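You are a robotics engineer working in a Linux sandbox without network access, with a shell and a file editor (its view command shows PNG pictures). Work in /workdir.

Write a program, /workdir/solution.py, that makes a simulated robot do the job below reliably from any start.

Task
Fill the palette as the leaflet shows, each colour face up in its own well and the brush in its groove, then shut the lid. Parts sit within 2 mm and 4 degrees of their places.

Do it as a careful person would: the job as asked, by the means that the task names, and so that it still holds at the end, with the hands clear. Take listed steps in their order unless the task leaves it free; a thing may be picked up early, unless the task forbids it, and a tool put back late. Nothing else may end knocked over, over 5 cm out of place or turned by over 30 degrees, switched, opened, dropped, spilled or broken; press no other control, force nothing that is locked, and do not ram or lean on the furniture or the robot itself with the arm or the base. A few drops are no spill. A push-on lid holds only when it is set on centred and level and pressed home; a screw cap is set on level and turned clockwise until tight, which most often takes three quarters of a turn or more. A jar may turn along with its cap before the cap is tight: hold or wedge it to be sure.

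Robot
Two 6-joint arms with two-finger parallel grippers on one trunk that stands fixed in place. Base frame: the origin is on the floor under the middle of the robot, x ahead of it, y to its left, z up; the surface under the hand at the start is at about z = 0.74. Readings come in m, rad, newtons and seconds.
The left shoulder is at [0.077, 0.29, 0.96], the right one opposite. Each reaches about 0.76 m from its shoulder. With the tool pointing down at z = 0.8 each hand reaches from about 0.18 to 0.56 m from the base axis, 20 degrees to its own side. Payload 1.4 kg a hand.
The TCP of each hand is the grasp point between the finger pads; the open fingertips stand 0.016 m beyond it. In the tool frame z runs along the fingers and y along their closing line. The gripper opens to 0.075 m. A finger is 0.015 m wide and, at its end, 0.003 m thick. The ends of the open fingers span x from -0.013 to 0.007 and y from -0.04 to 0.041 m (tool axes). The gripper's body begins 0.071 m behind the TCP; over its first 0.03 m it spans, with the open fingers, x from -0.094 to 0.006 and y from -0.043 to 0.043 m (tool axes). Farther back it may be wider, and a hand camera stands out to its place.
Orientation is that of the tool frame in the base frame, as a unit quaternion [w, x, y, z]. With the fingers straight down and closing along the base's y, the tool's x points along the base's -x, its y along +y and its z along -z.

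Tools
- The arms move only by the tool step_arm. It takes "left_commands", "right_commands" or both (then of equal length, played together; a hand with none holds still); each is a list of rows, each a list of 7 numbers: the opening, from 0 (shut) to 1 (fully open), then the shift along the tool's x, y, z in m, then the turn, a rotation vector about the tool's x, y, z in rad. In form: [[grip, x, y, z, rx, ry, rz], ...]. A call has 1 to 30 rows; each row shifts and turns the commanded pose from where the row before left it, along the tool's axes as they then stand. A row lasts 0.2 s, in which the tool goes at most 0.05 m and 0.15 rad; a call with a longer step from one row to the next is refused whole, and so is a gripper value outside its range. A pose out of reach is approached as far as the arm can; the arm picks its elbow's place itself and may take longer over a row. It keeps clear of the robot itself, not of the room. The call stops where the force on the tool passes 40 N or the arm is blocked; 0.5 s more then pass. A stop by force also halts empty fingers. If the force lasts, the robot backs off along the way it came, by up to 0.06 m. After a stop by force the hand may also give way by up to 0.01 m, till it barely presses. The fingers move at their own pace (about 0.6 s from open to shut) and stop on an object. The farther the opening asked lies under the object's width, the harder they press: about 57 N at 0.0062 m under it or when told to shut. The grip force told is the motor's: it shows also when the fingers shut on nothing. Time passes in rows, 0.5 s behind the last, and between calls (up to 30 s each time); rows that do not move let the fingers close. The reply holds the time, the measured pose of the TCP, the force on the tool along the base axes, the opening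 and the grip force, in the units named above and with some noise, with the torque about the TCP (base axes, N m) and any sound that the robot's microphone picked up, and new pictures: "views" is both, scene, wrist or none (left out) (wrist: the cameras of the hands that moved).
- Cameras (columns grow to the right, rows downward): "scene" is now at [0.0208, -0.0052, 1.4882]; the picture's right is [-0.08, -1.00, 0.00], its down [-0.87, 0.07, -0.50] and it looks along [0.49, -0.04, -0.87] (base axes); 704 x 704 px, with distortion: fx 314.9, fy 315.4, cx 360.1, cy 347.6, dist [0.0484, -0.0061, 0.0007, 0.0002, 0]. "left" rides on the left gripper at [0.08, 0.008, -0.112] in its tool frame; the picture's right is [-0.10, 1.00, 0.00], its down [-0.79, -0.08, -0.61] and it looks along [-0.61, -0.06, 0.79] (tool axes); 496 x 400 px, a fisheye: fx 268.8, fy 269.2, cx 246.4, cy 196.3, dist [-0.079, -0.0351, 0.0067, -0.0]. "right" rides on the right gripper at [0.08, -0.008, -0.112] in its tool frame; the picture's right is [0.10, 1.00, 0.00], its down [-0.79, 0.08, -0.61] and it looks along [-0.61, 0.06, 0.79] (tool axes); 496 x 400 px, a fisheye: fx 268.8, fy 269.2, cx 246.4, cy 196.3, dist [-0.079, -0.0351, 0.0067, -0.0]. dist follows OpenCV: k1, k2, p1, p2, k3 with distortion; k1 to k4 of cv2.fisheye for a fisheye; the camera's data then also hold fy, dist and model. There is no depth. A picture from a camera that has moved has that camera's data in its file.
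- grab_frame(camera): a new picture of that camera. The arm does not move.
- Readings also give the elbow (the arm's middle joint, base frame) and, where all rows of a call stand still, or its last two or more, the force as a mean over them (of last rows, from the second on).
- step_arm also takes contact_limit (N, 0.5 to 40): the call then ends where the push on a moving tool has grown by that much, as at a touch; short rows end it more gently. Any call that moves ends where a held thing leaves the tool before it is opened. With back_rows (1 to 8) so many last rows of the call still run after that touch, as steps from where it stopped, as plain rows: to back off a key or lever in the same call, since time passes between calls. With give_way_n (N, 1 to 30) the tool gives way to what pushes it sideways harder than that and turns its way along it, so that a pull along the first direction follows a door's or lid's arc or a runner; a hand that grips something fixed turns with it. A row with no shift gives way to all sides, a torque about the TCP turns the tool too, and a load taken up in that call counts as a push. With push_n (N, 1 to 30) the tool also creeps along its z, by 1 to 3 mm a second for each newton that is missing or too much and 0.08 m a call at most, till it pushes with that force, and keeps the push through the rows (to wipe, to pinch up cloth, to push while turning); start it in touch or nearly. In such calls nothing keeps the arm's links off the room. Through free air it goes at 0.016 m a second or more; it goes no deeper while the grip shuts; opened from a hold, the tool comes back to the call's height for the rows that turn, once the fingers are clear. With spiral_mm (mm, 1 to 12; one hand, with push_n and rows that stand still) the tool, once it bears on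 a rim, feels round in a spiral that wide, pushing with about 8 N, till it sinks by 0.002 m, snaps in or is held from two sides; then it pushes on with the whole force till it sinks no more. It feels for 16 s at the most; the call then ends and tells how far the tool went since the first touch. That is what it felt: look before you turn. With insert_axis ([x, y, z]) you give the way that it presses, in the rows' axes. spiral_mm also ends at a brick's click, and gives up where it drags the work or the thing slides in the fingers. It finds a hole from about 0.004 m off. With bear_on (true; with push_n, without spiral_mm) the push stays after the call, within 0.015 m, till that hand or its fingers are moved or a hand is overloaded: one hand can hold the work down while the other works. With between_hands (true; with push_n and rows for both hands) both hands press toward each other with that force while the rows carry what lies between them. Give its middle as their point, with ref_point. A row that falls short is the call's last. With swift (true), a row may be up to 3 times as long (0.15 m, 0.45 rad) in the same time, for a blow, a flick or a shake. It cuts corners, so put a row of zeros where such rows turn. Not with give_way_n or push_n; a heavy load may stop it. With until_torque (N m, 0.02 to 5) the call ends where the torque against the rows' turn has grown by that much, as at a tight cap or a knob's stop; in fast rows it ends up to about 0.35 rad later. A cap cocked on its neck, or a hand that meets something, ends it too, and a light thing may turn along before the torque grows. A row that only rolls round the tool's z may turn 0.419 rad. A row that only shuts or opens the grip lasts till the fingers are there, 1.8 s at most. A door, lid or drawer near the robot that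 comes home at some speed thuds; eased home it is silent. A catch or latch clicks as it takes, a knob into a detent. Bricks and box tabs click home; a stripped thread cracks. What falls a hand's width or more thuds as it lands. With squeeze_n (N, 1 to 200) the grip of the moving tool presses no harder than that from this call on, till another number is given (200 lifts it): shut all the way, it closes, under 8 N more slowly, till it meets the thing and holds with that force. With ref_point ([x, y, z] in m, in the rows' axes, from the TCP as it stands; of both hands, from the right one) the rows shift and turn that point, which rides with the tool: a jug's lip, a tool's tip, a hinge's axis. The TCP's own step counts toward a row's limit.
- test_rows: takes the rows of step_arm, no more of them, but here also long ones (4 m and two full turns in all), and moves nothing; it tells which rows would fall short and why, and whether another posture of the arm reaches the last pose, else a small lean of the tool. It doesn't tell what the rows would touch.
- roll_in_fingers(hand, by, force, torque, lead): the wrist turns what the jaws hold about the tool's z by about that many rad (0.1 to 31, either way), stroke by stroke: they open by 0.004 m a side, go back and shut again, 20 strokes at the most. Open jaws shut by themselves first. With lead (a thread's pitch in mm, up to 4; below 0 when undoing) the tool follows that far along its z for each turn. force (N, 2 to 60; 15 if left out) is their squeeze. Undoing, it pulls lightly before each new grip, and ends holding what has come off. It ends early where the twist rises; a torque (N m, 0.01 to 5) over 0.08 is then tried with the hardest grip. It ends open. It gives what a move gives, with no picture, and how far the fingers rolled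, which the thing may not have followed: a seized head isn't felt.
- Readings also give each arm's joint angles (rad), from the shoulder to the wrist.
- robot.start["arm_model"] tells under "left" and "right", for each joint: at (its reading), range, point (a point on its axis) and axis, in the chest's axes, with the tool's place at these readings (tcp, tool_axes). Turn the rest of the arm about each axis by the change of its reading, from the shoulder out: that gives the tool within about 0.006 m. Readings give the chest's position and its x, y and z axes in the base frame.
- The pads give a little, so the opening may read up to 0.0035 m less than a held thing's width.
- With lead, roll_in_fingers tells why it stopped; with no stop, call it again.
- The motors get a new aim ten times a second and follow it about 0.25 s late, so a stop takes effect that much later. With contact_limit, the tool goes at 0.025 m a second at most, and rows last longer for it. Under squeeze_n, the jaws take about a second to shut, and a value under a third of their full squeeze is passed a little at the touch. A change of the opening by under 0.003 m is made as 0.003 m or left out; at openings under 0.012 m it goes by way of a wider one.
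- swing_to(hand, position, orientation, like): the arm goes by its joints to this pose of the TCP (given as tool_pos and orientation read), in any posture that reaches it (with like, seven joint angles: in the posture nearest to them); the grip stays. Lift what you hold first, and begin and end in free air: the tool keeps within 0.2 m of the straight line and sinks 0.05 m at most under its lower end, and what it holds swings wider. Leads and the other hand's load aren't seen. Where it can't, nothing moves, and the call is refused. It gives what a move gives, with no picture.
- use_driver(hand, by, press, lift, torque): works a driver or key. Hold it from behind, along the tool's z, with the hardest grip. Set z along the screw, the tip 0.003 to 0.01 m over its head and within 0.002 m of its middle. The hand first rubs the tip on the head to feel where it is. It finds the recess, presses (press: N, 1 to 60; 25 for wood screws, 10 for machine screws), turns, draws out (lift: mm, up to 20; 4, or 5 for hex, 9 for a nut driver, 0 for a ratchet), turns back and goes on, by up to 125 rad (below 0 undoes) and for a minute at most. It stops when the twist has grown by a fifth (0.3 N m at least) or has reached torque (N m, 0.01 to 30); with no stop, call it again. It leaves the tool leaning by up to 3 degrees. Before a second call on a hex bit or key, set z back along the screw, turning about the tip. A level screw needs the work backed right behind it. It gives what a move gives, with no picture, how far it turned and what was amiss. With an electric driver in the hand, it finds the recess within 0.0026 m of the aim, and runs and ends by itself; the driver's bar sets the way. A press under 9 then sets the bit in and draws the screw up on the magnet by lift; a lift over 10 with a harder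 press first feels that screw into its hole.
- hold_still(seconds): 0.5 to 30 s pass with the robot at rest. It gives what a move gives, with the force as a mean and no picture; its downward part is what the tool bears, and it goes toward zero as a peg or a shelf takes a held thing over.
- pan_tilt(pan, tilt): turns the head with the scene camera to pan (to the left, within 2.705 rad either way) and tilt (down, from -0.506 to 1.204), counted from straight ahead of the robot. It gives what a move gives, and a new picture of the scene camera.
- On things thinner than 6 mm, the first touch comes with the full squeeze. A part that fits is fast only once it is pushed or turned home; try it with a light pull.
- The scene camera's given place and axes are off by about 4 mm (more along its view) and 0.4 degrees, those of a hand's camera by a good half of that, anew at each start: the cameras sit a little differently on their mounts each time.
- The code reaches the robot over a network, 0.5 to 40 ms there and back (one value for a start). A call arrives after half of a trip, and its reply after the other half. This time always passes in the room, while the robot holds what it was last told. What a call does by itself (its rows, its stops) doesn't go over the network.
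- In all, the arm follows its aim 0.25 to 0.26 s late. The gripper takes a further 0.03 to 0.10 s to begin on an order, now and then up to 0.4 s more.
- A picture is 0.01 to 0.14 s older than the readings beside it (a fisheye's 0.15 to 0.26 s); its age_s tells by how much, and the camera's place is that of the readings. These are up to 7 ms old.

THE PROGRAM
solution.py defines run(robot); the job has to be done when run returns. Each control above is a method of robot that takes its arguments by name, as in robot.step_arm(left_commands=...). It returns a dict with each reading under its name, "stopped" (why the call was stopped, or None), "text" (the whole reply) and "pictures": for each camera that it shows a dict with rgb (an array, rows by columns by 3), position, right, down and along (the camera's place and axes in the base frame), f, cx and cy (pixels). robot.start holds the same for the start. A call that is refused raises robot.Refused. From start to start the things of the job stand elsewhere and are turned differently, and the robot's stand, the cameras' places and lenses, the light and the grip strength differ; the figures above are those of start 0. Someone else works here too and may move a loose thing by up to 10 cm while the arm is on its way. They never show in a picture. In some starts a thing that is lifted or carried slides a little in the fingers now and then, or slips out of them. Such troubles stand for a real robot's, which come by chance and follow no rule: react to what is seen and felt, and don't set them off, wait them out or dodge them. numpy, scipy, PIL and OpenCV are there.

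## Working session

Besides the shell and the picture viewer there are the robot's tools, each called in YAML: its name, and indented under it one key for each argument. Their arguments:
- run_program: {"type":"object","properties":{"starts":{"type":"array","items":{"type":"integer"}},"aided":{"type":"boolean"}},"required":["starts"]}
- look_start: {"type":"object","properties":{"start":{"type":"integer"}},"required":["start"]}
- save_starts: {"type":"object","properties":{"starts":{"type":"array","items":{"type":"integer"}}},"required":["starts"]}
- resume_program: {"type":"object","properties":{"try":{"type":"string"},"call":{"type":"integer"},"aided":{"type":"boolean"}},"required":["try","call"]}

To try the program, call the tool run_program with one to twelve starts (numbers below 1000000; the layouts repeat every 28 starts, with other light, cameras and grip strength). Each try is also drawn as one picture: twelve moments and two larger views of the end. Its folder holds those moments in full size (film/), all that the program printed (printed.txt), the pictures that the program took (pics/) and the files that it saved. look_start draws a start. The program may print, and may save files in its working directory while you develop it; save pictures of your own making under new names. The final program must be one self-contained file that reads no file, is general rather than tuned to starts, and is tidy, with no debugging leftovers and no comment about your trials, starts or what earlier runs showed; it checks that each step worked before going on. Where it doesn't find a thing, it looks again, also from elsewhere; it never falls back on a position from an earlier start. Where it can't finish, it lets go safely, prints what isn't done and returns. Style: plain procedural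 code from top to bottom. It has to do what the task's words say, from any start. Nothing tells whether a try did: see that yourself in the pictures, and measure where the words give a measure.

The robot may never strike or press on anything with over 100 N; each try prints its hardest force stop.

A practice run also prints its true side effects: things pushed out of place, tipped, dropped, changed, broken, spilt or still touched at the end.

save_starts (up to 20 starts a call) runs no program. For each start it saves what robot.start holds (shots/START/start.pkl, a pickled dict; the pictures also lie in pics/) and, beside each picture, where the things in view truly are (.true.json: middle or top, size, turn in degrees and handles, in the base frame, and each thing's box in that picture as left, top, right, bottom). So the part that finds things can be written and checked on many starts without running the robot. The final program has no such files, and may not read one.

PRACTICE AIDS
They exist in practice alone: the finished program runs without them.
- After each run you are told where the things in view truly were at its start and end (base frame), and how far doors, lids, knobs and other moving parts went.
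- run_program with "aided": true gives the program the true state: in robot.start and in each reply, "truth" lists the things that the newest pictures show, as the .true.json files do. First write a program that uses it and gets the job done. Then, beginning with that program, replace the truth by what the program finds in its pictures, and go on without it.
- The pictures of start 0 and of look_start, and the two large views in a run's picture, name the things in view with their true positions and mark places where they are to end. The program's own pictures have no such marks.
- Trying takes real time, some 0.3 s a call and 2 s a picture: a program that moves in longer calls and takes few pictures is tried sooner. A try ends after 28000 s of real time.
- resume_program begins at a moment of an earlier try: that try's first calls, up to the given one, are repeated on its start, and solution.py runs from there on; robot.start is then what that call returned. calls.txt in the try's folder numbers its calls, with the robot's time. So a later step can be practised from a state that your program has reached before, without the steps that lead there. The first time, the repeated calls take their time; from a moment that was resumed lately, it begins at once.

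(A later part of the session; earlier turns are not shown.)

run_program:
  starts: [1,16]
  aided: true

```text
start 1: the program ran to its end; ended at 1039 s after 874 calls; force stops 0; side effects: none; picture: runs/015_start1/film.png
truly, at the start (base frame, m): palette case middle [0.466, -0.015, 0.745], turned -85.0 degrees; round colour pan middle [0.418, 0.297, 0.748], turned -88.0 degrees; round colour pan middle [0.497, -0.292, 0.748], turned -90.0 degrees; round colour pan middle [0.488, 0.231, 0.748], turned -88.0 degrees; round colour pan middle [0.423, 0.161, 0.748], turned -88.0 degrees; round colour pan middle [0.42, 0.229, 0.748], turned -88.0 degrees; round colour pan middle [0.486, 0.299, 0.748], turned -88.0 degrees; round colour pan middle [0.497, -0.225, 0.748], turned -90.0 degrees; round colour pan middle [0.491, 0.163, 0.748], turned -88.0 degrees; oblong powder pan middle [0.428, -0.395, 0.748], turned -90.0 degrees; oblong powder pan middle [0.497, -0.38, 0.748], turned -90.0 degrees; double-ended brush middle [0.427, -0.267, 0.756], turned -90.0 degrees; pressed pan tray middle [0.454, 0.23, 0.745], turned -88.0 degrees; palette lid middle [0.557, -0.007, 0.81], turned to 108.4 degrees (shut 0.0, open 108.0); pan and brush tray middle [0.463, -0.31, 0.748], turned -90.0 degrees; face cloth middle [0.496, 0.466, 0.758], its own corners [[0.594, 0.554, 0.756], [0.405, 0.555, 0.747], [0.396, 0.403, 0.747], [0.594, 0.376, 0.751]], 39% lying open
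truly, at the end (base frame, m): palette case middle [0.465, -0.016, 0.745], turned -85.0 degrees; round colour pan middle [0.492, 0.078, 0.75], turned -84.0 degrees; round colour pan middle [0.496, 0.038, 0.75], turned -84.0 degrees; round colour pan middle [0.499, -0.001, 0.75], turned -84.0 degrees; round colour pan middle [0.502, -0.041, 0.75], turned -86.0 degrees; round colour pan middle [0.453, 0.074, 0.75], turned -165.0 degrees; round colour pan middle [0.455, 0.035, 0.75], turned -167.0 degrees; round colour pan middle [0.459, -0.006, 0.75], turned -91.0 degrees; round colour pan middle [0.463, -0.045, 0.75], turned 126.0 degrees; oblong powder pan middle [0.508, -0.096, 0.75], turned -85.0 degrees; oblong powder pan middle [0.468, -0.099, 0.75], turned -84.0 degrees; double-ended brush middle [0.422, -0.018, 0.751], turned -85.0 degrees; face cloth middle [0.496, 0.466, 0.758], its own corners [[0.594, 0.554, 0.756], [0.405, 0.555, 0.747], [0.396, 0.403, 0.747], [0.594, 0.376, 0.751]], 39% lying open; face cloth tray middle [0.495, 0.465, 0.76], turned -90.0 degrees; pan and brush tray middle [0.462, -0.31, 0.748], turned -90.0 degrees; pressed pan tray middle [0.454, 0.23, 0.745], turned -88.0 degrees
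truly, parts that move: palette lid turns from 0 (shut) to 108 (open) degrees: 108.4 at the start, -0 to 109.9 on the way, -0 at the end
.5 0.6] tip 9.3 range -4.3 share 0.86 room 11 F -0.4 [3, 3, 3]
#185 dipped [2.29 -1.61 0.62 | -4.3 -5.1 0.3] tip 3.7 range -4.0 share 0.86 room 10 F 0.9 1
#186 drawn [1.44 -1.16 1.56 | -5.7 -7.6 0.7] tip 4.1 range -4.3 share 0.87 room 11 F 2.1 5
#187 down [1.34 -1.22 0.88 | -5.4 -6.6 -0.1] tip 3.3 range -4.0 share 0.86 room 11 F 3.1
#188 seated? cream 0.99 [-2.89 -0.24 2.01 | -3.4 6.9 0.7] pinned [-3.93  0.05] TRUTH [-5. -1.  1.] tilt 7
#189 head case 0.68
#189 head case 0.68
#189 head cream 0.69 [ 0.518 -0.085]
#189 == cream right turn 1.6 lean 30  [9.3 4.4 3.4]
#190 spot case 0.54
#190 seated? cream 0.93 [-3.57 -3.22 5.53 | 0.7 6.9 0.7] pinned [-3.1   2.81] TRUTH [-5. -1.  1.] tilt 7
#190 spot cream 0.81
#190 skew [1.60 -14.40 11.30 | 1.5 7.2 7.0] aim [ 0.51 -0.08  0.79 -0.    0.52 -0.  ]
#192 round [ 0.5  0.6 -0.6] [4, 6]
#193 LOST TRACK cream 0.29
#193 BAD GRIP 0.0473
#194 head case 0.68
#194 head cream 0.69 [ 0.518 -0.085]
#194 == cream right turn 1.6 lean 30  [9.4 5.  3.1]
#195 spot case 0.55
#195 seated? cream 0.93 [-2.91 -2.91 5.66 | 0.9 7.1 1.6] pinned [-2.44  3.39] TRUTH [-4.  0.  1.] tilt 6
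#195 spot cream 0.79
#195 skew [2.46 -13.86 11.13 | 1.8 7.3 7.4] aim [ 0.51 -0.08  0.79 -0.    0.52 -0.  ]
#197 round [-0.1 -2.3  0.5] [4, 3]
#198 round [-0.5  5.1 -3.4] [3, 3]
#199 round [ 1.5  0.4 -0.6] [3, 7]
#200 BAD GRIP 0.0
#201 head case 0.67
#201 head cream 0.54 [ 0.518 -0.093]
#201 == cream right turn 1.6 lean 30  [9.9 4.8 3.1]
#202 spot case 0.56
#202 seated? cream 0.88 [0.99 -1.18 1.93 | 1.5 -0.3 -0.7] pinned [1.05 0.88] TRUTH [ 0. -0. -1.] tilt 0
#203 head brush 0.73 [ 0.432 -0.264]
#203 == brush right turn 0.0 lean 0  [0. 0. 0.]
#204 spot brush 0.96
#204 skew [1.57 4.47 0.70 | 0.0 5.3 1.5] aim [ 0.43 -0.26  0.8   1.57 -0.    0.  ]
#206 round [ 0.   0.1 -0.9] [5, 4]
#207 shut 0.0087 [-0.76 -0.18 0.15 | 0.6 -0.7 0.7] range -0.4
#208 case skew [-4.99 -7.29 1.61 | 2.2 1.3 1.0] 0.74 aim [ 0.42 -0.01  0.79  1.67 -0.   -0.04] cost 0.0
#210 hover [-0.66 0.05 7.43 | 0.6 1.4 0.2] tip 9.6 range -1.2 share 0.77 room 82 F -0.2 [4, 3, 10]
#211 dipped [0.70 0.02 -0.23 | -1.0 0.7 0.1] tip 1.6 range -0.3 share 0.75 room 83 F 0.2 2
#212 down [1.52 -0.29 -2.47 | -0.9 -0.3 0.2] tip 0.5 range 1.2 share 0.76 room 82 F 1.2
#213 seated? brush 1.00 [-2.72 -0.24 -1.17 | -0.0 -1.3 0.6] pinned [-2.2  -0.19] TRUTH [-2. -2.  2.] tilt 15
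#214 lid left -0.085 [ 0.62  0.09  0.84 -0.38  0.61  0.  ]
   ! 1030.3 left None ['heard: click']
#214 pressed [-0.5  1.3 11.1] heard: click

start 16: the program ran to its end; ended at 1883 s after 1427 calls; force stops 0; side effects: spa tray was pushed out of place; palette lid is still touched; picture: runs/015_start16/film.png
truly, at the start (base frame, m): palette case middle [0.428, 0.06, 0.745], turned 9.0 degrees; round colour pan middle [0.434, 0.389, 0.748], turned -88.0 degrees; round colour pan middle [0.49, -0.179, 0.748], turned -83.0 degrees; round colour pan middle [0.504, 0.323, 0.748], turned -88.0 degrees; round colour pan middle [0.438, 0.253, 0.748], turned -88.0 degrees; round colour pan middle [0.436, 0.321, 0.748], turned -88.0 degrees; round colour pan middle [0.502, 0.391, 0.748], turned -88.0 degrees; round colour pan middle [0.482, -0.113, 0.748], turned -83.0 degrees; round colour pan middle [0.506, 0.255, 0.748], turned -88.0 degrees; oblong powder pan middle [0.435, -0.29, 0.748], turned -83.0 degrees; oblong powder pan middle [0.501, -0.266, 0.748], turned -83.0 degrees; double-ended brush middle [0.417, -0.163, 0.756], turned -83.0 degrees; palette lid middle [0.414, 0.15, 0.81], turned to 108.7 degrees (shut 0.0, open 108.0); pressed pan tray middle [0.47, 0.322, 0.745], turned -88.0 degrees; pan and brush tray middle [0.459, -0.201, 0.748], turned -83.0 degrees; face cloth middle [0.496, 0.566, 0.758], its own corners [[0.594, 0.654, 0.756], [0.405, 0.655, 0.747], [0.396, 0.503, 0.747], [0.594, 0.476, 0.751]], 39% lying open
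truly, at the end (base frame, m): palette case middle [0.345, 0.251, 0.791], turned 66.0 degrees; round colour pan middle [0.232, 0.412, 0.747], turned -20.0 degrees; round colour pan middle [0.3, 0.215, 0.767], turned 74.0 degrees; round colour pan middle [0.261, 0.403, 0.744], turned 77.0 degrees; round colour pan middle [0.293, 0.404, 0.744], turned 178.0 degrees; round colour pan middle [0.253, 0.493, 0.744], turned 59.0 degrees; round colour pan middle [0.137, 0.519, 0.756], turned -32.0 degrees; round colour pan middle [0.341, 0.241, 0.797], turned -40.0 degrees; round colour pan middle [0.246, 0.444, 0.744], turned 138.0 degrees; oblong powder pan middle [0.31, 0.418, 0.754], turned -45.0 degrees; oblong powder pan middle [0.379, 0.327, 0.797], turned -114.0 degrees; double-ended brush middle [0.417, -0.163, 0.756], turned -83.0 degrees; palette lid middle [0.245, 0.295, 0.767], turned to 110.0 degrees (shut 0.0, open 108.0); pressed pan tray middle [0.419, 0.474, 0.745], turned -113.0 degrees; pan and brush tray middle [0.459, -0.201, 0.748], turned -83.0 degrees; face cloth middle [0.531, 0.645, 0.758], its own corners [[0.656, 0.687, 0.756], [0.482, 0.762, 0.747], [0.415, 0.627, 0.747], [0.586, 0.524, 0.752]], 40% lying open
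truly, parts that move: palette lid turns from 0 (shut) to 108 (open) degrees: 108.7 at the start, 108.7 to 110 on the way, 110 at the end
ed [ 0.71 -0.24] TRUTH [1. 0. 1.] tilt 10
#351 spot cream 0.50
#351 skew [-10.07 20.42 -6.20 | 0.1 1.4 -0.6] aim [ 0.49  0.1   0.79 -1.44 -0.09  0.  ]
#353 round [-2.7  0.5  2. ] [4, 10]
#354 round [-1.6  0.  -0.6] [10, 5]
#355 shut 0.047 [-0.19 0.34 0.28 | -11.1 0.6 0.8] range -0.4
#356 LOST TRACK cream 0.46
#356 NO ROUTE [ 0.495  0.106  0.79  -1.468  0.212 -0.012] [ 0.29   0.42   0.79   0.5    0.212 -0.012]
#357 head case 0.15
#357 head case 0.57
#358 head case 0.16
#358 head case 0.61
#358 case at [0.375 0.276] 70.0
#359 spot case 0.19
#360 head case 0.31
#360 head case 0.54
#361 head case 0.34
#361 head case 0.57
#362 head case 0.22
#362 head case 0.51
#363 head case 0.33
#363 head case 0.55
#363 set down at [0.326 0.   ] [ 0.33  0.    0.74 -0.01  0.07 -0.02]
#363 NO ROUTE [ 0.29   0.42   0.787  0.5    0.218 -0.089] [ 0.326  0.     0.78  -0.014  0.072 -0.023]
#365 head case 0.35
#365 head case 0.54
#366 head case 0.37
#366 head case 0.58
#367 head case 0.27
#367 head case 0.52
#368 head case 0.38
#368 head case 0.56
#368 no plan
#369 head case 0.35
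#369 head case 0.54
#370 head case 0.38
#370 head case 0.58
#371 head case 0.27
#371 head case 0.51
#372 head case 0.37
#372 head case 0.56
#372 no plan
#373 head case 0.35
#373 head case 0.54
#374 head case 0.38
#374 head case 0.58
#375 head case 0.28
#375 head case 0.51
#376 head case 0.38
#376 head case 0.55
#376 no plan
#377 head case 0.35
#377 head case 0.55
#378 head case 0.38
#378 head case 0.57
#379 head case 0.27
#379 head case 0.51
#380 head case 0.38
#380 head case 0.55
#380 no plan
#381 head case 0.35
#381 head case 0.54
#382 head case 0.38
#382 head case 0.57
#383 head case 0.27
#383 head case 0.51
#384 head case 0.37
#384 head case 0.56
#384 no plan
#385 head case 0.36
#385 head case 0.54
#386 head case 0.37
#386 head case 0.57
#387 head case 0.27
#387 head case 0.51
#388 head case 0.38
#388 head case 0.55
#388 no plan
#389 head case 0.36
#389 head case 0.54
#390 head case 0.37
#390 head case 0.57
#391 head case 0.27
#391 head case 0.51
#392 head case 0.38
#392 head case 0.55
#392 no plan
#393 head case 0.35
#393 head case 0.54
#394 head case 0.38
#394 head case 0.57
#395 head case 0.27
#395 head case 0.52
#396 head case 0.37
#396 head case 0.56
#396 no plan
#397 head case 0.36
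#397 head case 0.55
#398 head case 0.38
#398 head case 0.58
#399 head case 0.27
#399 head case 0.51
#400 head case 0.37
#400 head case 0.55
Not done: purple, red, pink, brown, teal, green, cream, brush, shutting the lid
```

```bash
cd /workdir && cp solution.py runs/solution_015.py; cut -c1-175 runs/015_start1/printed.txt | grep -v "head case" | head -210
```

```text
#1 case at [ 0.47  -0.009] -85.0
#2 mount left [1.73 -2.17 -1.47 | 0.0 0.0 -0.0] 0.87
#3 mount left [1.70 -2.16 -1.33 | 0.0 0.0 -0.0] 1.00
#4 mount left [1.71 -2.12 -1.27 | 0.0 0.0 -0.0] 1.00
#5 mount right [-0.21 0.07 8.68 | -0.0 0.0 0.0] 0.86
#6 mount right [-0.19 0.10 8.62 | -0.0 0.0 0.0] 0.98
#7 mount right [-0.18 0.10 8.60 | -0.0 0.0 0.0] 1.00
#8 head purple 0.95 [0.426 0.168]
#8 == purple left turn 0.0 lean 20  [3.3 0.  2.6]
#9 spot purple 0.94
#9 skew [-3.63 -4.81 -4.36 | 1.9 2.1 -0.0] aim [ 0.43  0.17  0.79 -0.    0.35  0.  ]
#11 touch [-0.23 0.11 0.54 | -0.2 -0.6 -0.0] F 5.0 cmd [-1.3  0.3 -8.9]
#12 round [-0.2  0.4 -0.6] [6, 5]
#13 shut 0.0307 [0.18 -0.15 0.46 | -0.7 -0.2 -0.1] range 2.8
#14 case skew [2.31 -5.18 0.16 | -1.0 2.2 -1.4] 0.96 aim [ 0.5  -0.03  0.79  0.09  0.54  0.01] cost 2.6
#16 hover [2.26 -0.80 5.67 | -0.4 -10.9 -0.1] tip 8.2 range 1.5 share 0.95 room 22 F 0.0 [5, 4, 7]
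#17 dipped [1.57 0.52 0.83 | -0.5 -10.8 -0.1] tip 3.4 range 1.5 share 0.93 room 21 F -0.5 2
#18 drawn [-0.39 0.70 -0.86 | -0.0 -11.0 -0.2] tip 1.7 range 1.6 share 0.91 room 22 F -0.2 5
#19 down [0.28 -0.52 -2.18 | -0.2 -11.2 -0.2] tip 0.4 range 1.7 share 0.91 room 21 F 1.7
#20 seated? purple 1.00 [0.02 2.85 -1.80 | 0.4 -0.4 -0.0] pinned [-0.13  0.5 ] TRUTH [ 0. -1. -1.] tilt 0
#21 head red 0.95 [0.492 0.238]
#21 == red left turn 0.0 lean 20  [3.1 0.  2.5]
#22 spot red 0.92
#22 skew [-3.54 -5.86 -6.47 | 1.3 2.1 0.0] aim [0.49 0.24 0.79 0.   0.35 0.  ]
#24 touch [-1.95 -0.28 1.74 | 0.0 0.4 -0.0] F 4.5 cmd [-1.6 -0.6 -9.2]
#25 round [-0.3 -1.   0.6] [6, 10]
#26 shut 0.0307 [0.74 -0.09 0.14 | -0.5 -0.6 0.4] range 2.4
#27 case skew [2.10 -6.25 -1.61 | -1.1 2.2 -1.5] 0.95 aim [0.5  0.   0.79 0.03 0.51 0.05] cost 2.4
#29 hover [1.06 0.09 4.60 | 0.4 -10.9 0.1] tip 7.4 range 0.3 share 0.91 room 23 F 0.2 [10, 4, 3]
#30 dipped [1.90 -0.27 1.32 | 0.3 -10.8 0.0] tip 4.1 range 0.2 share 0.89 room 21 F 1.2 3
#31 drawn [-1.32 0.76 -0.97 | 0.2 -10.7 -0.0] tip 1.8 range -0.1 share 0.88 room 24 F -1.1 5
#32 down [-0.38 0.39 -2.52 | -0.3 -9.9 0.0] tip 0.3 range 1.3 share 0.86 room 22 F 2.6
#33 seated? red 1.00 [0.07 4.00 -2.17 | 0.3 0.1 0.0] pinned [-0.18  1.09] TRUTH [ 0. -1. -1.] tilt 0
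#34 head orange 0.94 [ 0.502 -0.284]
#34 == orange right turn 0.0 lean 20  [3.3 0.  2.5]
#35 spot orange 0.98
#35 skew [-3.09 -6.79 1.04 | -0.5 -1.3 0.0] aim [ 0.5  -0.28  0.79 -0.    0.35  0.  ]
#37 touch [-1.71 -0.02 0.54 | -0.4 0.6 0.0] F 4.7 cmd [-2.5 -0.3 -8.5]
#38 round [1.1 0.1 1.2] [5, 10]
#39 round [-0.5  0.5 -0. ] [10, 2]
#40 shut 0.0307 [0.72 -0.11 -0.12 | -0.1 -0.2 -0.1] range 1.6
#41 case skew [-1.96 -6.00 3.88 | 1.1 1.0 0.9] 0.89 aim [0.5  0.04 0.79 0.1  0.54 0.  ] cost 2.5
#43 hover [1.83 -0.50 5.42 | -0.0 -10.5 -0.1] tip 8.5 range -0.4 share 0.81 room 23 F 0.2 [2, 2, 4]
#44 dipped [2.10 1.24 1.25 | 0.3 -10.3 -0.1] tip 4.3 range -1.0 share 0.80 room 21 F 0.3 5
#45 drawn [-0.61 -0.89 -1.92 | 0.4 -8.7 -0.2] tip 0.9 range 0.4 share 0.81 room 23 F -0.3 5
#46 down [-0.23 0.33 -3.05 | 0.3 -8.3 -0.1] tip -0.1 range 0.2 share 0.78 room 22 F 0.8
#47 seated? orange 1.00 [-0.79 2.15 -0.78 | -0.1 0.3 0.0] pinned [-0.72  1.15] TRUTH [-0. -1. -1.] tilt 0
#48 head pink 0.95 [0.422 0.304]
#48 == pink left turn 0.0 lean 20  [3.1 0.  2.5]
#49 spot pink 0.96
#49 skew [-5.67 -6.22 -4.79 | 1.2 1.7 -0.0] aim [ 0.42  0.3   0.79 -0.    0.35  0.  ]
#51 touch [-0.04 -0.05 0.34 | -0.5 0.4 -0.0] F 5.7 cmd [-1.1 -0.6 -7.7]
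#52 round [0.3 0.1 0.5] [5, 10]
#53 shut 0.0307 [-0.48 -0.00 -0.73 | -0.0 -0.4 -0.0] range 0.3
#54 spot case 0.65
#54 case skew [2.27 -7.73 -6.20 | -1.2 2.2 -1.4] 0.85 aim [0.5  0.08 0.79 0.05 0.51 0.04] cost 2.5
#56 hover [2.24 0.13 6.86 | 0.8 -10.3 -0.2] tip 10.6 range -1.1 share 0.73 room 22 F 0.8 [10, 4, 2]
#57 dipped [1.00 -0.25 -0.06 | 0.6 -10.2 0.1] tip 3.7 range -1.5 share 0.72 room 21 F 1.1 4
#58 drawn [-0.93 0.85 0.67 | 0.1 -11.1 0.3] tip 4.5 range -1.7 share 0.70 room 23 F -0.9 4
#59 down [-0.03 -0.87 -3.20 | 0.2 -5.6 0.2] tip 0.4 range -1.3 share 0.68 room 21 F 3.2
#60 seated? pink 1.00 [0.54 2.37 -1.07 | 0.5 0.1 -0.0] pinned [0.44 0.98] TRUTH [ 1. -1. -1.] tilt 0
#61 head brown 0.93 [0.494 0.17 ]
#61 == brown left turn 0.0 lean 10  [0.7 0.  0.1]
#62 spot brown 0.98
#62 skew [-7.67 3.78 -2.78 | 1.5 -1.3 -0.0] aim [0.49 0.17 0.79 1.4  0.17 0.  ]
#64 touch [0.20 -0.62 -0.42 | 0.1 -0.3 -0.0] F 2.5 cmd [-1.7 -1.1 -7.2]
#65 round [-0.4 -1.2  0.9] [6, 10]
#66 shut 0.0304 [0.35 0.14 -1.29 | -0.0 0.7 -0.2] range -0.4
#67 case skew [2.89 -4.03 0.52 | -0.2 1.7 -1.7] 0.81 aim [ 0.46 -0.04  0.78 -1.14  0.33 -0.01] cost 0.6
#69 hover [1.93 -0.76 5.16 | -0.2 -11.1 -0.2] tip 9.7 range 5.2 share 0.77 room 40 F -1.2 [10, 3, 5]
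#70 dipped [1.92 -0.97 0.92 | -0.1 -10.9 -0.2] tip 5.5 range 4.8 share 0.80 room 40 F 0.1 3
#71 drawn [-1.10 -0.87 -1.83 | -0.5 -8.0 -0.5] tip 2.6 range 5.0 share 0.74 room 40 F -0.7 5
#72 down [-0.69 -0.87 -2.77 | -0.5 -7.6 -0.5] tip 1.7 range 5.7 share 0.77 room 40 F 1.6
#73 seated? brown 1.00 [4.32 1.30 -3.93 | -0.7 -0.1 0.0] pinned [0.51 0.3 ] TRUTH [-0. -1. -1.] tilt 0
#74 head blue 0.94 [ 0.502 -0.218]
#74 == blue right turn 0.0 lean 5  [0.1 0.  0.1]
#75 spot blue 0.97
#75 skew [0.77 4.98 -0.19 | -1.2 -0.2 0.0] aim [ 0.5  -0.22  0.79  1.92 -0.09  0.  ]
#77 touch [-1.48 0.36 1.50 | -0.4 1.0 0.0] F 3.2 cmd [-0.3 -1.1 -8.8]
#78 round [-1.3  0.3 -0.5] [5, 5]
#79 shut 0.0307 [0.33 0.02 -1.11 | 0.4 0.0 0.1] range -0.2
#80 case skew [-4.25 -6.86 3.06 | 2.1 1.3 1.0] 0.84 aim [ 0.46  0.    0.79  2.03  0.11 -0.03] cost 0.1
#82 hover [2.50 0.27 5.93 | -0.2 -12.9 -0.1] tip 10.8 range 2.0 share 0.81 room 45 F 0.0 [5, 5, 4]
#83 dipped [1.43 0.01 0.17 | -0.0 -10.7 -0.1] tip 5.1 range 1.4 share 0.82 room 45 F -0.2 7
#84 drawn [0.01 0.03 -1.21 | 1.0 -9.8 0.1] tip 3.6 range 0.8 share 0.81 room 43 F -1.0 5
#85 down [-0.41 -1.20 -2.90 | -0.5 -12.7 0.1] tip 2.1 range 1.1 share 0.80 room 42 F 3.4
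#86 seated? blue 0.97 [0.12 0.02 2.20 | -2.5 7.8 -0.0] pinned [-0.87 -0.5 ] TRUTH [-0. -1.  1.] tilt 8
#87 head blue 1.00 [0.467 0.001]
#87 == blue right turn 0.0 lean 0  [0.6 0.2 0.1]
#88 seated? blue 0.95 [0.59 0.38 3.73 | -2.5 6.9 0.0] pinned [-0.71 -0.98] TRUTH [-0. -1.  1.] tilt 8
#88 spot blue 0.99
#88 skew [8.42 5.78 7.83 | -3.1 -5.8 -0.0] aim [ 0.47  0.    0.79  2.27 -0.    0.  ]
#90 round [ 0.1 -0.6 -0.3] [4, 6]
#91 shut 0.0304 [-2.46 -0.16 -0.87 | -0.0 -1.0 -0.6] range 1.4
#92 case skew [-2.93 -5.92 3.31 | 2.0 1.5 0.7] 0.78 aim [ 0.45  0.01  0.79  2.05  0.18 -0.04] cost 0.2
#95 hover [1.41 -0.74 5.35 | -0.5 -10.4 -0.1] tip 9.9 range 1.5 share 0.76 room 35 F 0.5 [4, 3, 3]
#96 dipped [2.29 0.47 -0.96 | 0.4 -9.7 0.1] tip 3.3 range 0.6 share 0.71 room 33 F 0.3 7
#97 drawn [0.58 0.94 -0.60 | 0.7 -9.7 0.3] tip 3.6 range 1.0 share 0.70 room 32 F 0.7 4
#98 down [0.61 -0.34 -1.84 | 0.4 -10.0 0.2] tip 2.5 range 0.8 share 0.69 room 31 F 0.4
#99 seated? blue 1.00 [-1.96 -1.19 2.01 | -7.5 10.7 -0.0] pinned [-3.18 -1.83] TRUTH [-2. -2.  2.] tilt 12
#100 head blue 0.95 [0.465 0.001]
#100 == blue right turn 0.0 lean 5  [0.6 0.2 0.1]
#101 seated? blue 0.94 [-1.38 -0.93 3.01 | -6.6 9.6 0.0] pinned [-2.76 -1.92] TRUTH [-2. -2.  2.] tilt 12
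#101 spot blue 0.96
#101 skew [8.02 5.67 8.09 | -0.1 -9.4 -0.0] aim [0.47 0.   0.79 2.09 0.09 0.  ]
#103 round [ 1.1  0.1 -0.4] [4, 3]
#104 shut 0.0307 [-1.81 -0.36 0.51 | 5.9 -10.3 0.9] range -0.9
#105 case skew [-3.97 -6.96 4.59 | 2.2 1.2 1.0] 0.84 aim [ 0.46  0.01  0.79  2.19  0.1  -0.14] cost 0.2
#108 hover [3.01 -0.02 4.90 | -0.0 -10.9 0.2] tip 6.7 range -0.4 share 0.80 room 42 F -0.8 [5, 8, 4]
#109 dipped [1.92 -0.02 1.28 | 0.1 -10.3 0.2] tip 3.0 range -1.0 share 0.79 room 41 F 0.3 4
#110 drawn [-0.54 -0.14 -0.09 | -0.0 -10.6 0.2] tip 1.7 range -0.8 share 0.78 room 39 F 0.2 2
#111 down [-0.67 -0.53 -2.33 | -0.2 -10.5 0.2] tip -0.6 range -0.8 share 0.81 room 38 F 3.7
#112 seated? blue 1.00 [-0.12 -0.57 -0.51 | -0.3 0.2 -0.0] pinned [ 0.13 -0.44] TRUTH [ 1. -1. -1.] tilt 0
#113 head teal 0.95 [0.49  0.306]
#113 == teal left turn 0.0 lean 5  [0.1 0.  0. ]
#114 spot teal 0.97
#114 skew [-8.19 -6.90 -1.01 | 0.3 1.9 -0.0] aim [ 0.49  0.31  0.79 -0.   -0.09  0.  ]
#116 touch [0.48 0.17 1.56 | 0.6 0.5 -0.0] F 3.2 cmd [-0.7 -1.7 -9.8]
#117 round [ 1.4 -0.5  1.2] [5, 7]
#118 round [-1.1 -0.   0.6] [7, 4]
#119 shut 0.0307 [1.29 0.02 -0.47 | 0.3 -0.5 0.3] range 0.3
#120 case skew [1.76 -7.26 0.72 | -0.6 1.8 -2.1] 0.88 aim [ 0.46  0.04  0.79 -1.34  0.06 -0.01] cost 0.0
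#124 hover [2.01 -0.26 5.13 | -0.9 -11.3 0.1] tip 9.1 range 3.2 share 0.79 room 38 F -0.3 [5, 1, 4]
#125 dipped [1.04 0.11 0.90 | -0.3 -12.0 0.1] tip 4.9 range 3.1 share 0.78 room 38 F 0.0 6
#126 drawn [-0.67 1.68 0.69 | 0.8 -12.5 0.2] tip 4.6 range 4.2 share 0.78 room 37 F -0.1 5
#127 down [-0.71 0.97 0.42 | -0.3 -11.0 -0.0] tip 4.3 range 3.4 share 0.78 room 38 F 1.5
#128 seated? teal 1.00 [1.03 1.05 0.31 | 9.0 4.1 -0.0] pinned [1.22 1.06] TRUTH [-1.  1.  1.] tilt 11
#129 head teal 1.04 [0.464 0.041]
#129 == teal left turn 0.0 lean 0  [0.1 0.  0. ]
#130 seated? teal 1.00 [0.09 0.52 1.76 | 9.1 4.6 0.0] pinned [0.9  0.04] TRUTH [-1.  1.  1.] tilt 11
#130 spot teal 0.96
#130 skew [5.04 -4.65 3.95 | 4.7 8.3 -0.0] aim [ 0.46  0.04  0.79 -1.92 -0.    0.  ]
#132 round [ 1.6 -0.8 -1.1] [5, 10]
#133 round [ 0.2 -2.2 -0.9] [10, 4]
#134 round [0.1 1.4 1.1] [4, 10]
#135 head teal 1.04 [0.464 0.041]
#135 == teal left turn 0.0 lean 5  [0.3 0.  0. ]
#136 seated? teal 1.00 [0.95 0.45 0.23 | 8.6 3.9 -0.0] pinned [1.09 0.41] TRUTH [-1.  1.  1.] tilt 11
#136 spot teal 0.95
#136 skew [3.44 -6.32 3.90 | 7.9 6.0 -0.0] aim [ 0.46  0.04  0.79 -1.57  0.09  0.  ]
#138 round [ 0.2 -0.4 -0.3] [4, 6]
#139 BAD GRIP 0.0
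#140 head teal 1.02 [0.46  0.041]
#140 == teal left turn 0.0 lean 10  [0.7 0.2 0. ]
#141 seated? teal 1.00 [1.18 -0.60 -2.08 | -0.3 0.2 -0.0] pinned [-0.28 -0.34] TRUTH [-1. -2. -1.] tilt 0
#142 head green 0.96 [0.424 0.236]
#142 == green left turn 0.0 lean 5  [0.1 0.  0. ]
#143 spot green 0.97
#143 skew [-6.96 -6.06 -0.69 | 1.1 1.7 -0.0] aim [ 0.42  0.24  0.79  0.   -0.09  0.  ]
#145 touch [0.85 0.03 0.38 | -0.4 -0.4 -0.0] F 2.6 cmd [-1.7 -0.5 -7.9]
#146 round [ 0.8 -0.4  1.1] [5, 10]
#147 round [-1.5  0.1 -0.3] [10, 3]
#148 shut 0.0307 [1.12 0.08 1.42 | -0.6 0.4 0.2] range 1.0
#149 case skew [1.98 -8.50 -0.95 | -1.1 2.0 -1.9] 0.75 aim [ 0.45  0.08  0.79 -1.34  0.08  0.01] cost 0.0
#151 hover [1.78 -1.04 6.17 | -0.3 -10.6 -0.1] tip 8.3 range 1.3 share 0.74 room 40 F -0.9 [3, 4, 3]
#152 dipped [1.93 -0.03 0.62 | -0.7 -10.1 -0.5] tip 2.8 range 1.1 share 0.73 room 37 F 0.8 5
#153 drawn [-0.47 -1.17 0.06 | 0.5 -11.6 -0.0] tip 1.9 range 1.5 share 0.74 room 40 F -0.4 5
#154 down [-0.43 -0.46 -2.47 | 0.6 -11.7 0.3] tip -0.7 range 1.7 share 0.73 room 39 F 2.3
#155 seated? green 1.00 [2.21 0.46 -2.69 | -0.2 -0.2 -0.0] pinned [0.47 0.31] TRUTH [ 0. -0. -1.] tilt 0
#156 head yellow 0.95 [ 0.502 -0.372]
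#156 == yellow right turn 0.0 lean 5  [0.1 0.  0. ]
#157 spot yellow 0.99
#157 skew [-5.42 3.91 -2.17 | -1.9 -0.9 1.0] aim [ 0.5  -0.37  0.79  1.57 -0.09  0.  ]
#159 touch [-1.14 0.03 1.69 | 0.6 -0.0 0.0] F 5.0 cmd [ -3.5  -0.8 -10.9]
#160 round [-0.9 -0.2  0.1] [6, 7]
#161 shut 0.029 [-0.05 -0.15 -1.16 | -1.2 0.5 0.2] range 0.2
#162 case skew [-1.69 -8.98 2.64 | 1.3 1.0 1.2] 0.81 aim [ 0.47 -0.09  0.79  1.68  0.05  0.06] cost 0.0
#166 hover [2.08 1.83 5.90 | 4.2 -6.6 -0.0] tip 10.0 range 0.3 share 0.74 room 45 F -0.1 [6, 1, 7]
#167 dipped [1.36 2.13 0.46 | 3.2 -6.4 -0.0] tip 4.5 range 0.1 share 0.72 room 43 F 0.7 4
#168 drawn [-0.36 -2.63 0.38 | 3.4 -6.4 -0.5] tip 4.3 range 0.1 share 0.70 room 38 F -0.7 2
#169 down [-0.66 -2.29 -2.56 | 3.6 -5.9 -0.4] tip 1.3 range 0.1 share 0.73 room 37 F 2.5
#170 seated? yellow 1.00 [-0.55 -0.46 -0.83 | 0.9 -0.1 0.6] pinned [-0.14 -0.35] TRUTH [-0. -0. -1.] tilt 0
#171 head cream 0.91 [ 0.432 -0.388]
#171 == cream right turn 0.0 lean 5  [3.9 0.  3.1]
#172 spot cream 0.96
#172 skew [-8.41 3.12 7.69 | 0.0 4.2 1.7] aim [ 0.43 -0.39  0.79  1.57 -0.09  0.  ]
#174 touch [1.77 0.92 -4.81 | -1.0 -0.1 -0.0] F 3.9 cmd [-0.7 -1.7 -7.8]
#175 round [-1.2 -0.1 -0.6] [4, 5]
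#176 shut 0.029 [-0.24 0.01 0.02 | 0.1 -1.1 1.2] range -4.8
#177 LOST TRACK cream 0.66
#179 LOST TRACK cream 0.69
#181 case skew [-1.48 -8.18 3.46 | 2.0 1.1 1.0] 0.88 aim [ 0.49 -0.09  0.79  1.66  0.03 -0.11] cost 3.9
#184 hover [1.24 -2.57 6.31 | -4.3 -5.5 0.6] tip 9.3 range -4.3 share 0.86 room 11 F -0.4 [3, 3, 3]
#185 dipped [2.29 -1.61 0.62 | -4.3 -5.1 0.3] tip 3.7 range -4.0 share 0.86 room 10 F 0.9 1
#186 drawn [1.44 -1.16 1.56 | -5.7 -7.6 0.7] tip 4.1 range -4.3 share 0.87 room 11 F 2.1 5
#187 down [1.34 -1.22 0.88 | -5.4 -6.6 -0.1] tip 3.3 range -4.0 share 0.86 room 11 F 3.1
#188 seated? cream 0.99 [-2.89 -0.24 2.01 | -3.4 6.9 0.7] pinned [-3.93  0.05] TRUTH [-5. -1.  1.] tilt 7
#189 head cream 0.69 [ 0.518 -0.085]
#189 == cream right turn 1.6 lean 30  [9.3 4.4 3.4]
#190 spot case 0.54
#190 seated? cream 0.93 [-3.57 -3.22 5.53 | 0.7 6.9 0.7] pinned [-3.1   2.81] TRUTH [-5. -1.  1.] tilt 7
#190 spot cream 0.81
#190 skew [1.60 -14.40 11.30 | 1.5 7.2 7.0] aim [ 0.51 -0.08  0.79 -0.    0.52 -0.  ]
#192 round [ 0.5  0.6 -0.6] [4, 6]
#193 LOST TRACK cream 0.29
#193 BAD GRIP 0.0473
#194 head cream 0.69 [ 0.518 -0.085]
#194 == cream right turn 1.6 lean 30  [9.4 5.  3.1]
#195 spot case 0.55
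#195 seated? cream 0.93 [-2.91 -2.91 5.66 | 0.9 7.1 1.6] pinned [-2.44  3.39] TRUTH [-4.  0.  1.] tilt 6
#195 spot cream 0.79
#195 skew [2.46 -13.86 11.13 | 1.8 7.3 7.4] aim [ 0.51 -0.08  0.79 -0.    0.52 -0.  ]
#197 round [-0.1 -2.3  0.5] [4, 3]
#198 round [-0.5  5.1 -3.4] [3, 3]
#199 round [ 1.5  0.4 -0.6] [3, 7]
#200 BAD GRIP 0.0
#201 head cream 0.54 [ 0.518 -0.093]
#201 == cream right turn 1.6 lean 30  [9.9 4.8 3.1]
#202 spot case 0.56
#202 seated? cream 0.88 [0.99 -1.18 1.93 | 1.5 -0.3 -0.7] pinned [1.05 0.88] TRUTH [ 0. -0. -1.] tilt 0
```

```bash
cd /workdir && ls && wc -l src/*.py
```

```text
build.py
dev
pics
runs
shots
solution.py
src
start0
view
  153 src/a_head.py
  356 src/b_see.py
  205 src/c_plan.py
  132 src/d_move.py
  188 src/e_look.py
  287 src/f_job.py
   37 src/z_dev.py
 1358 total
```

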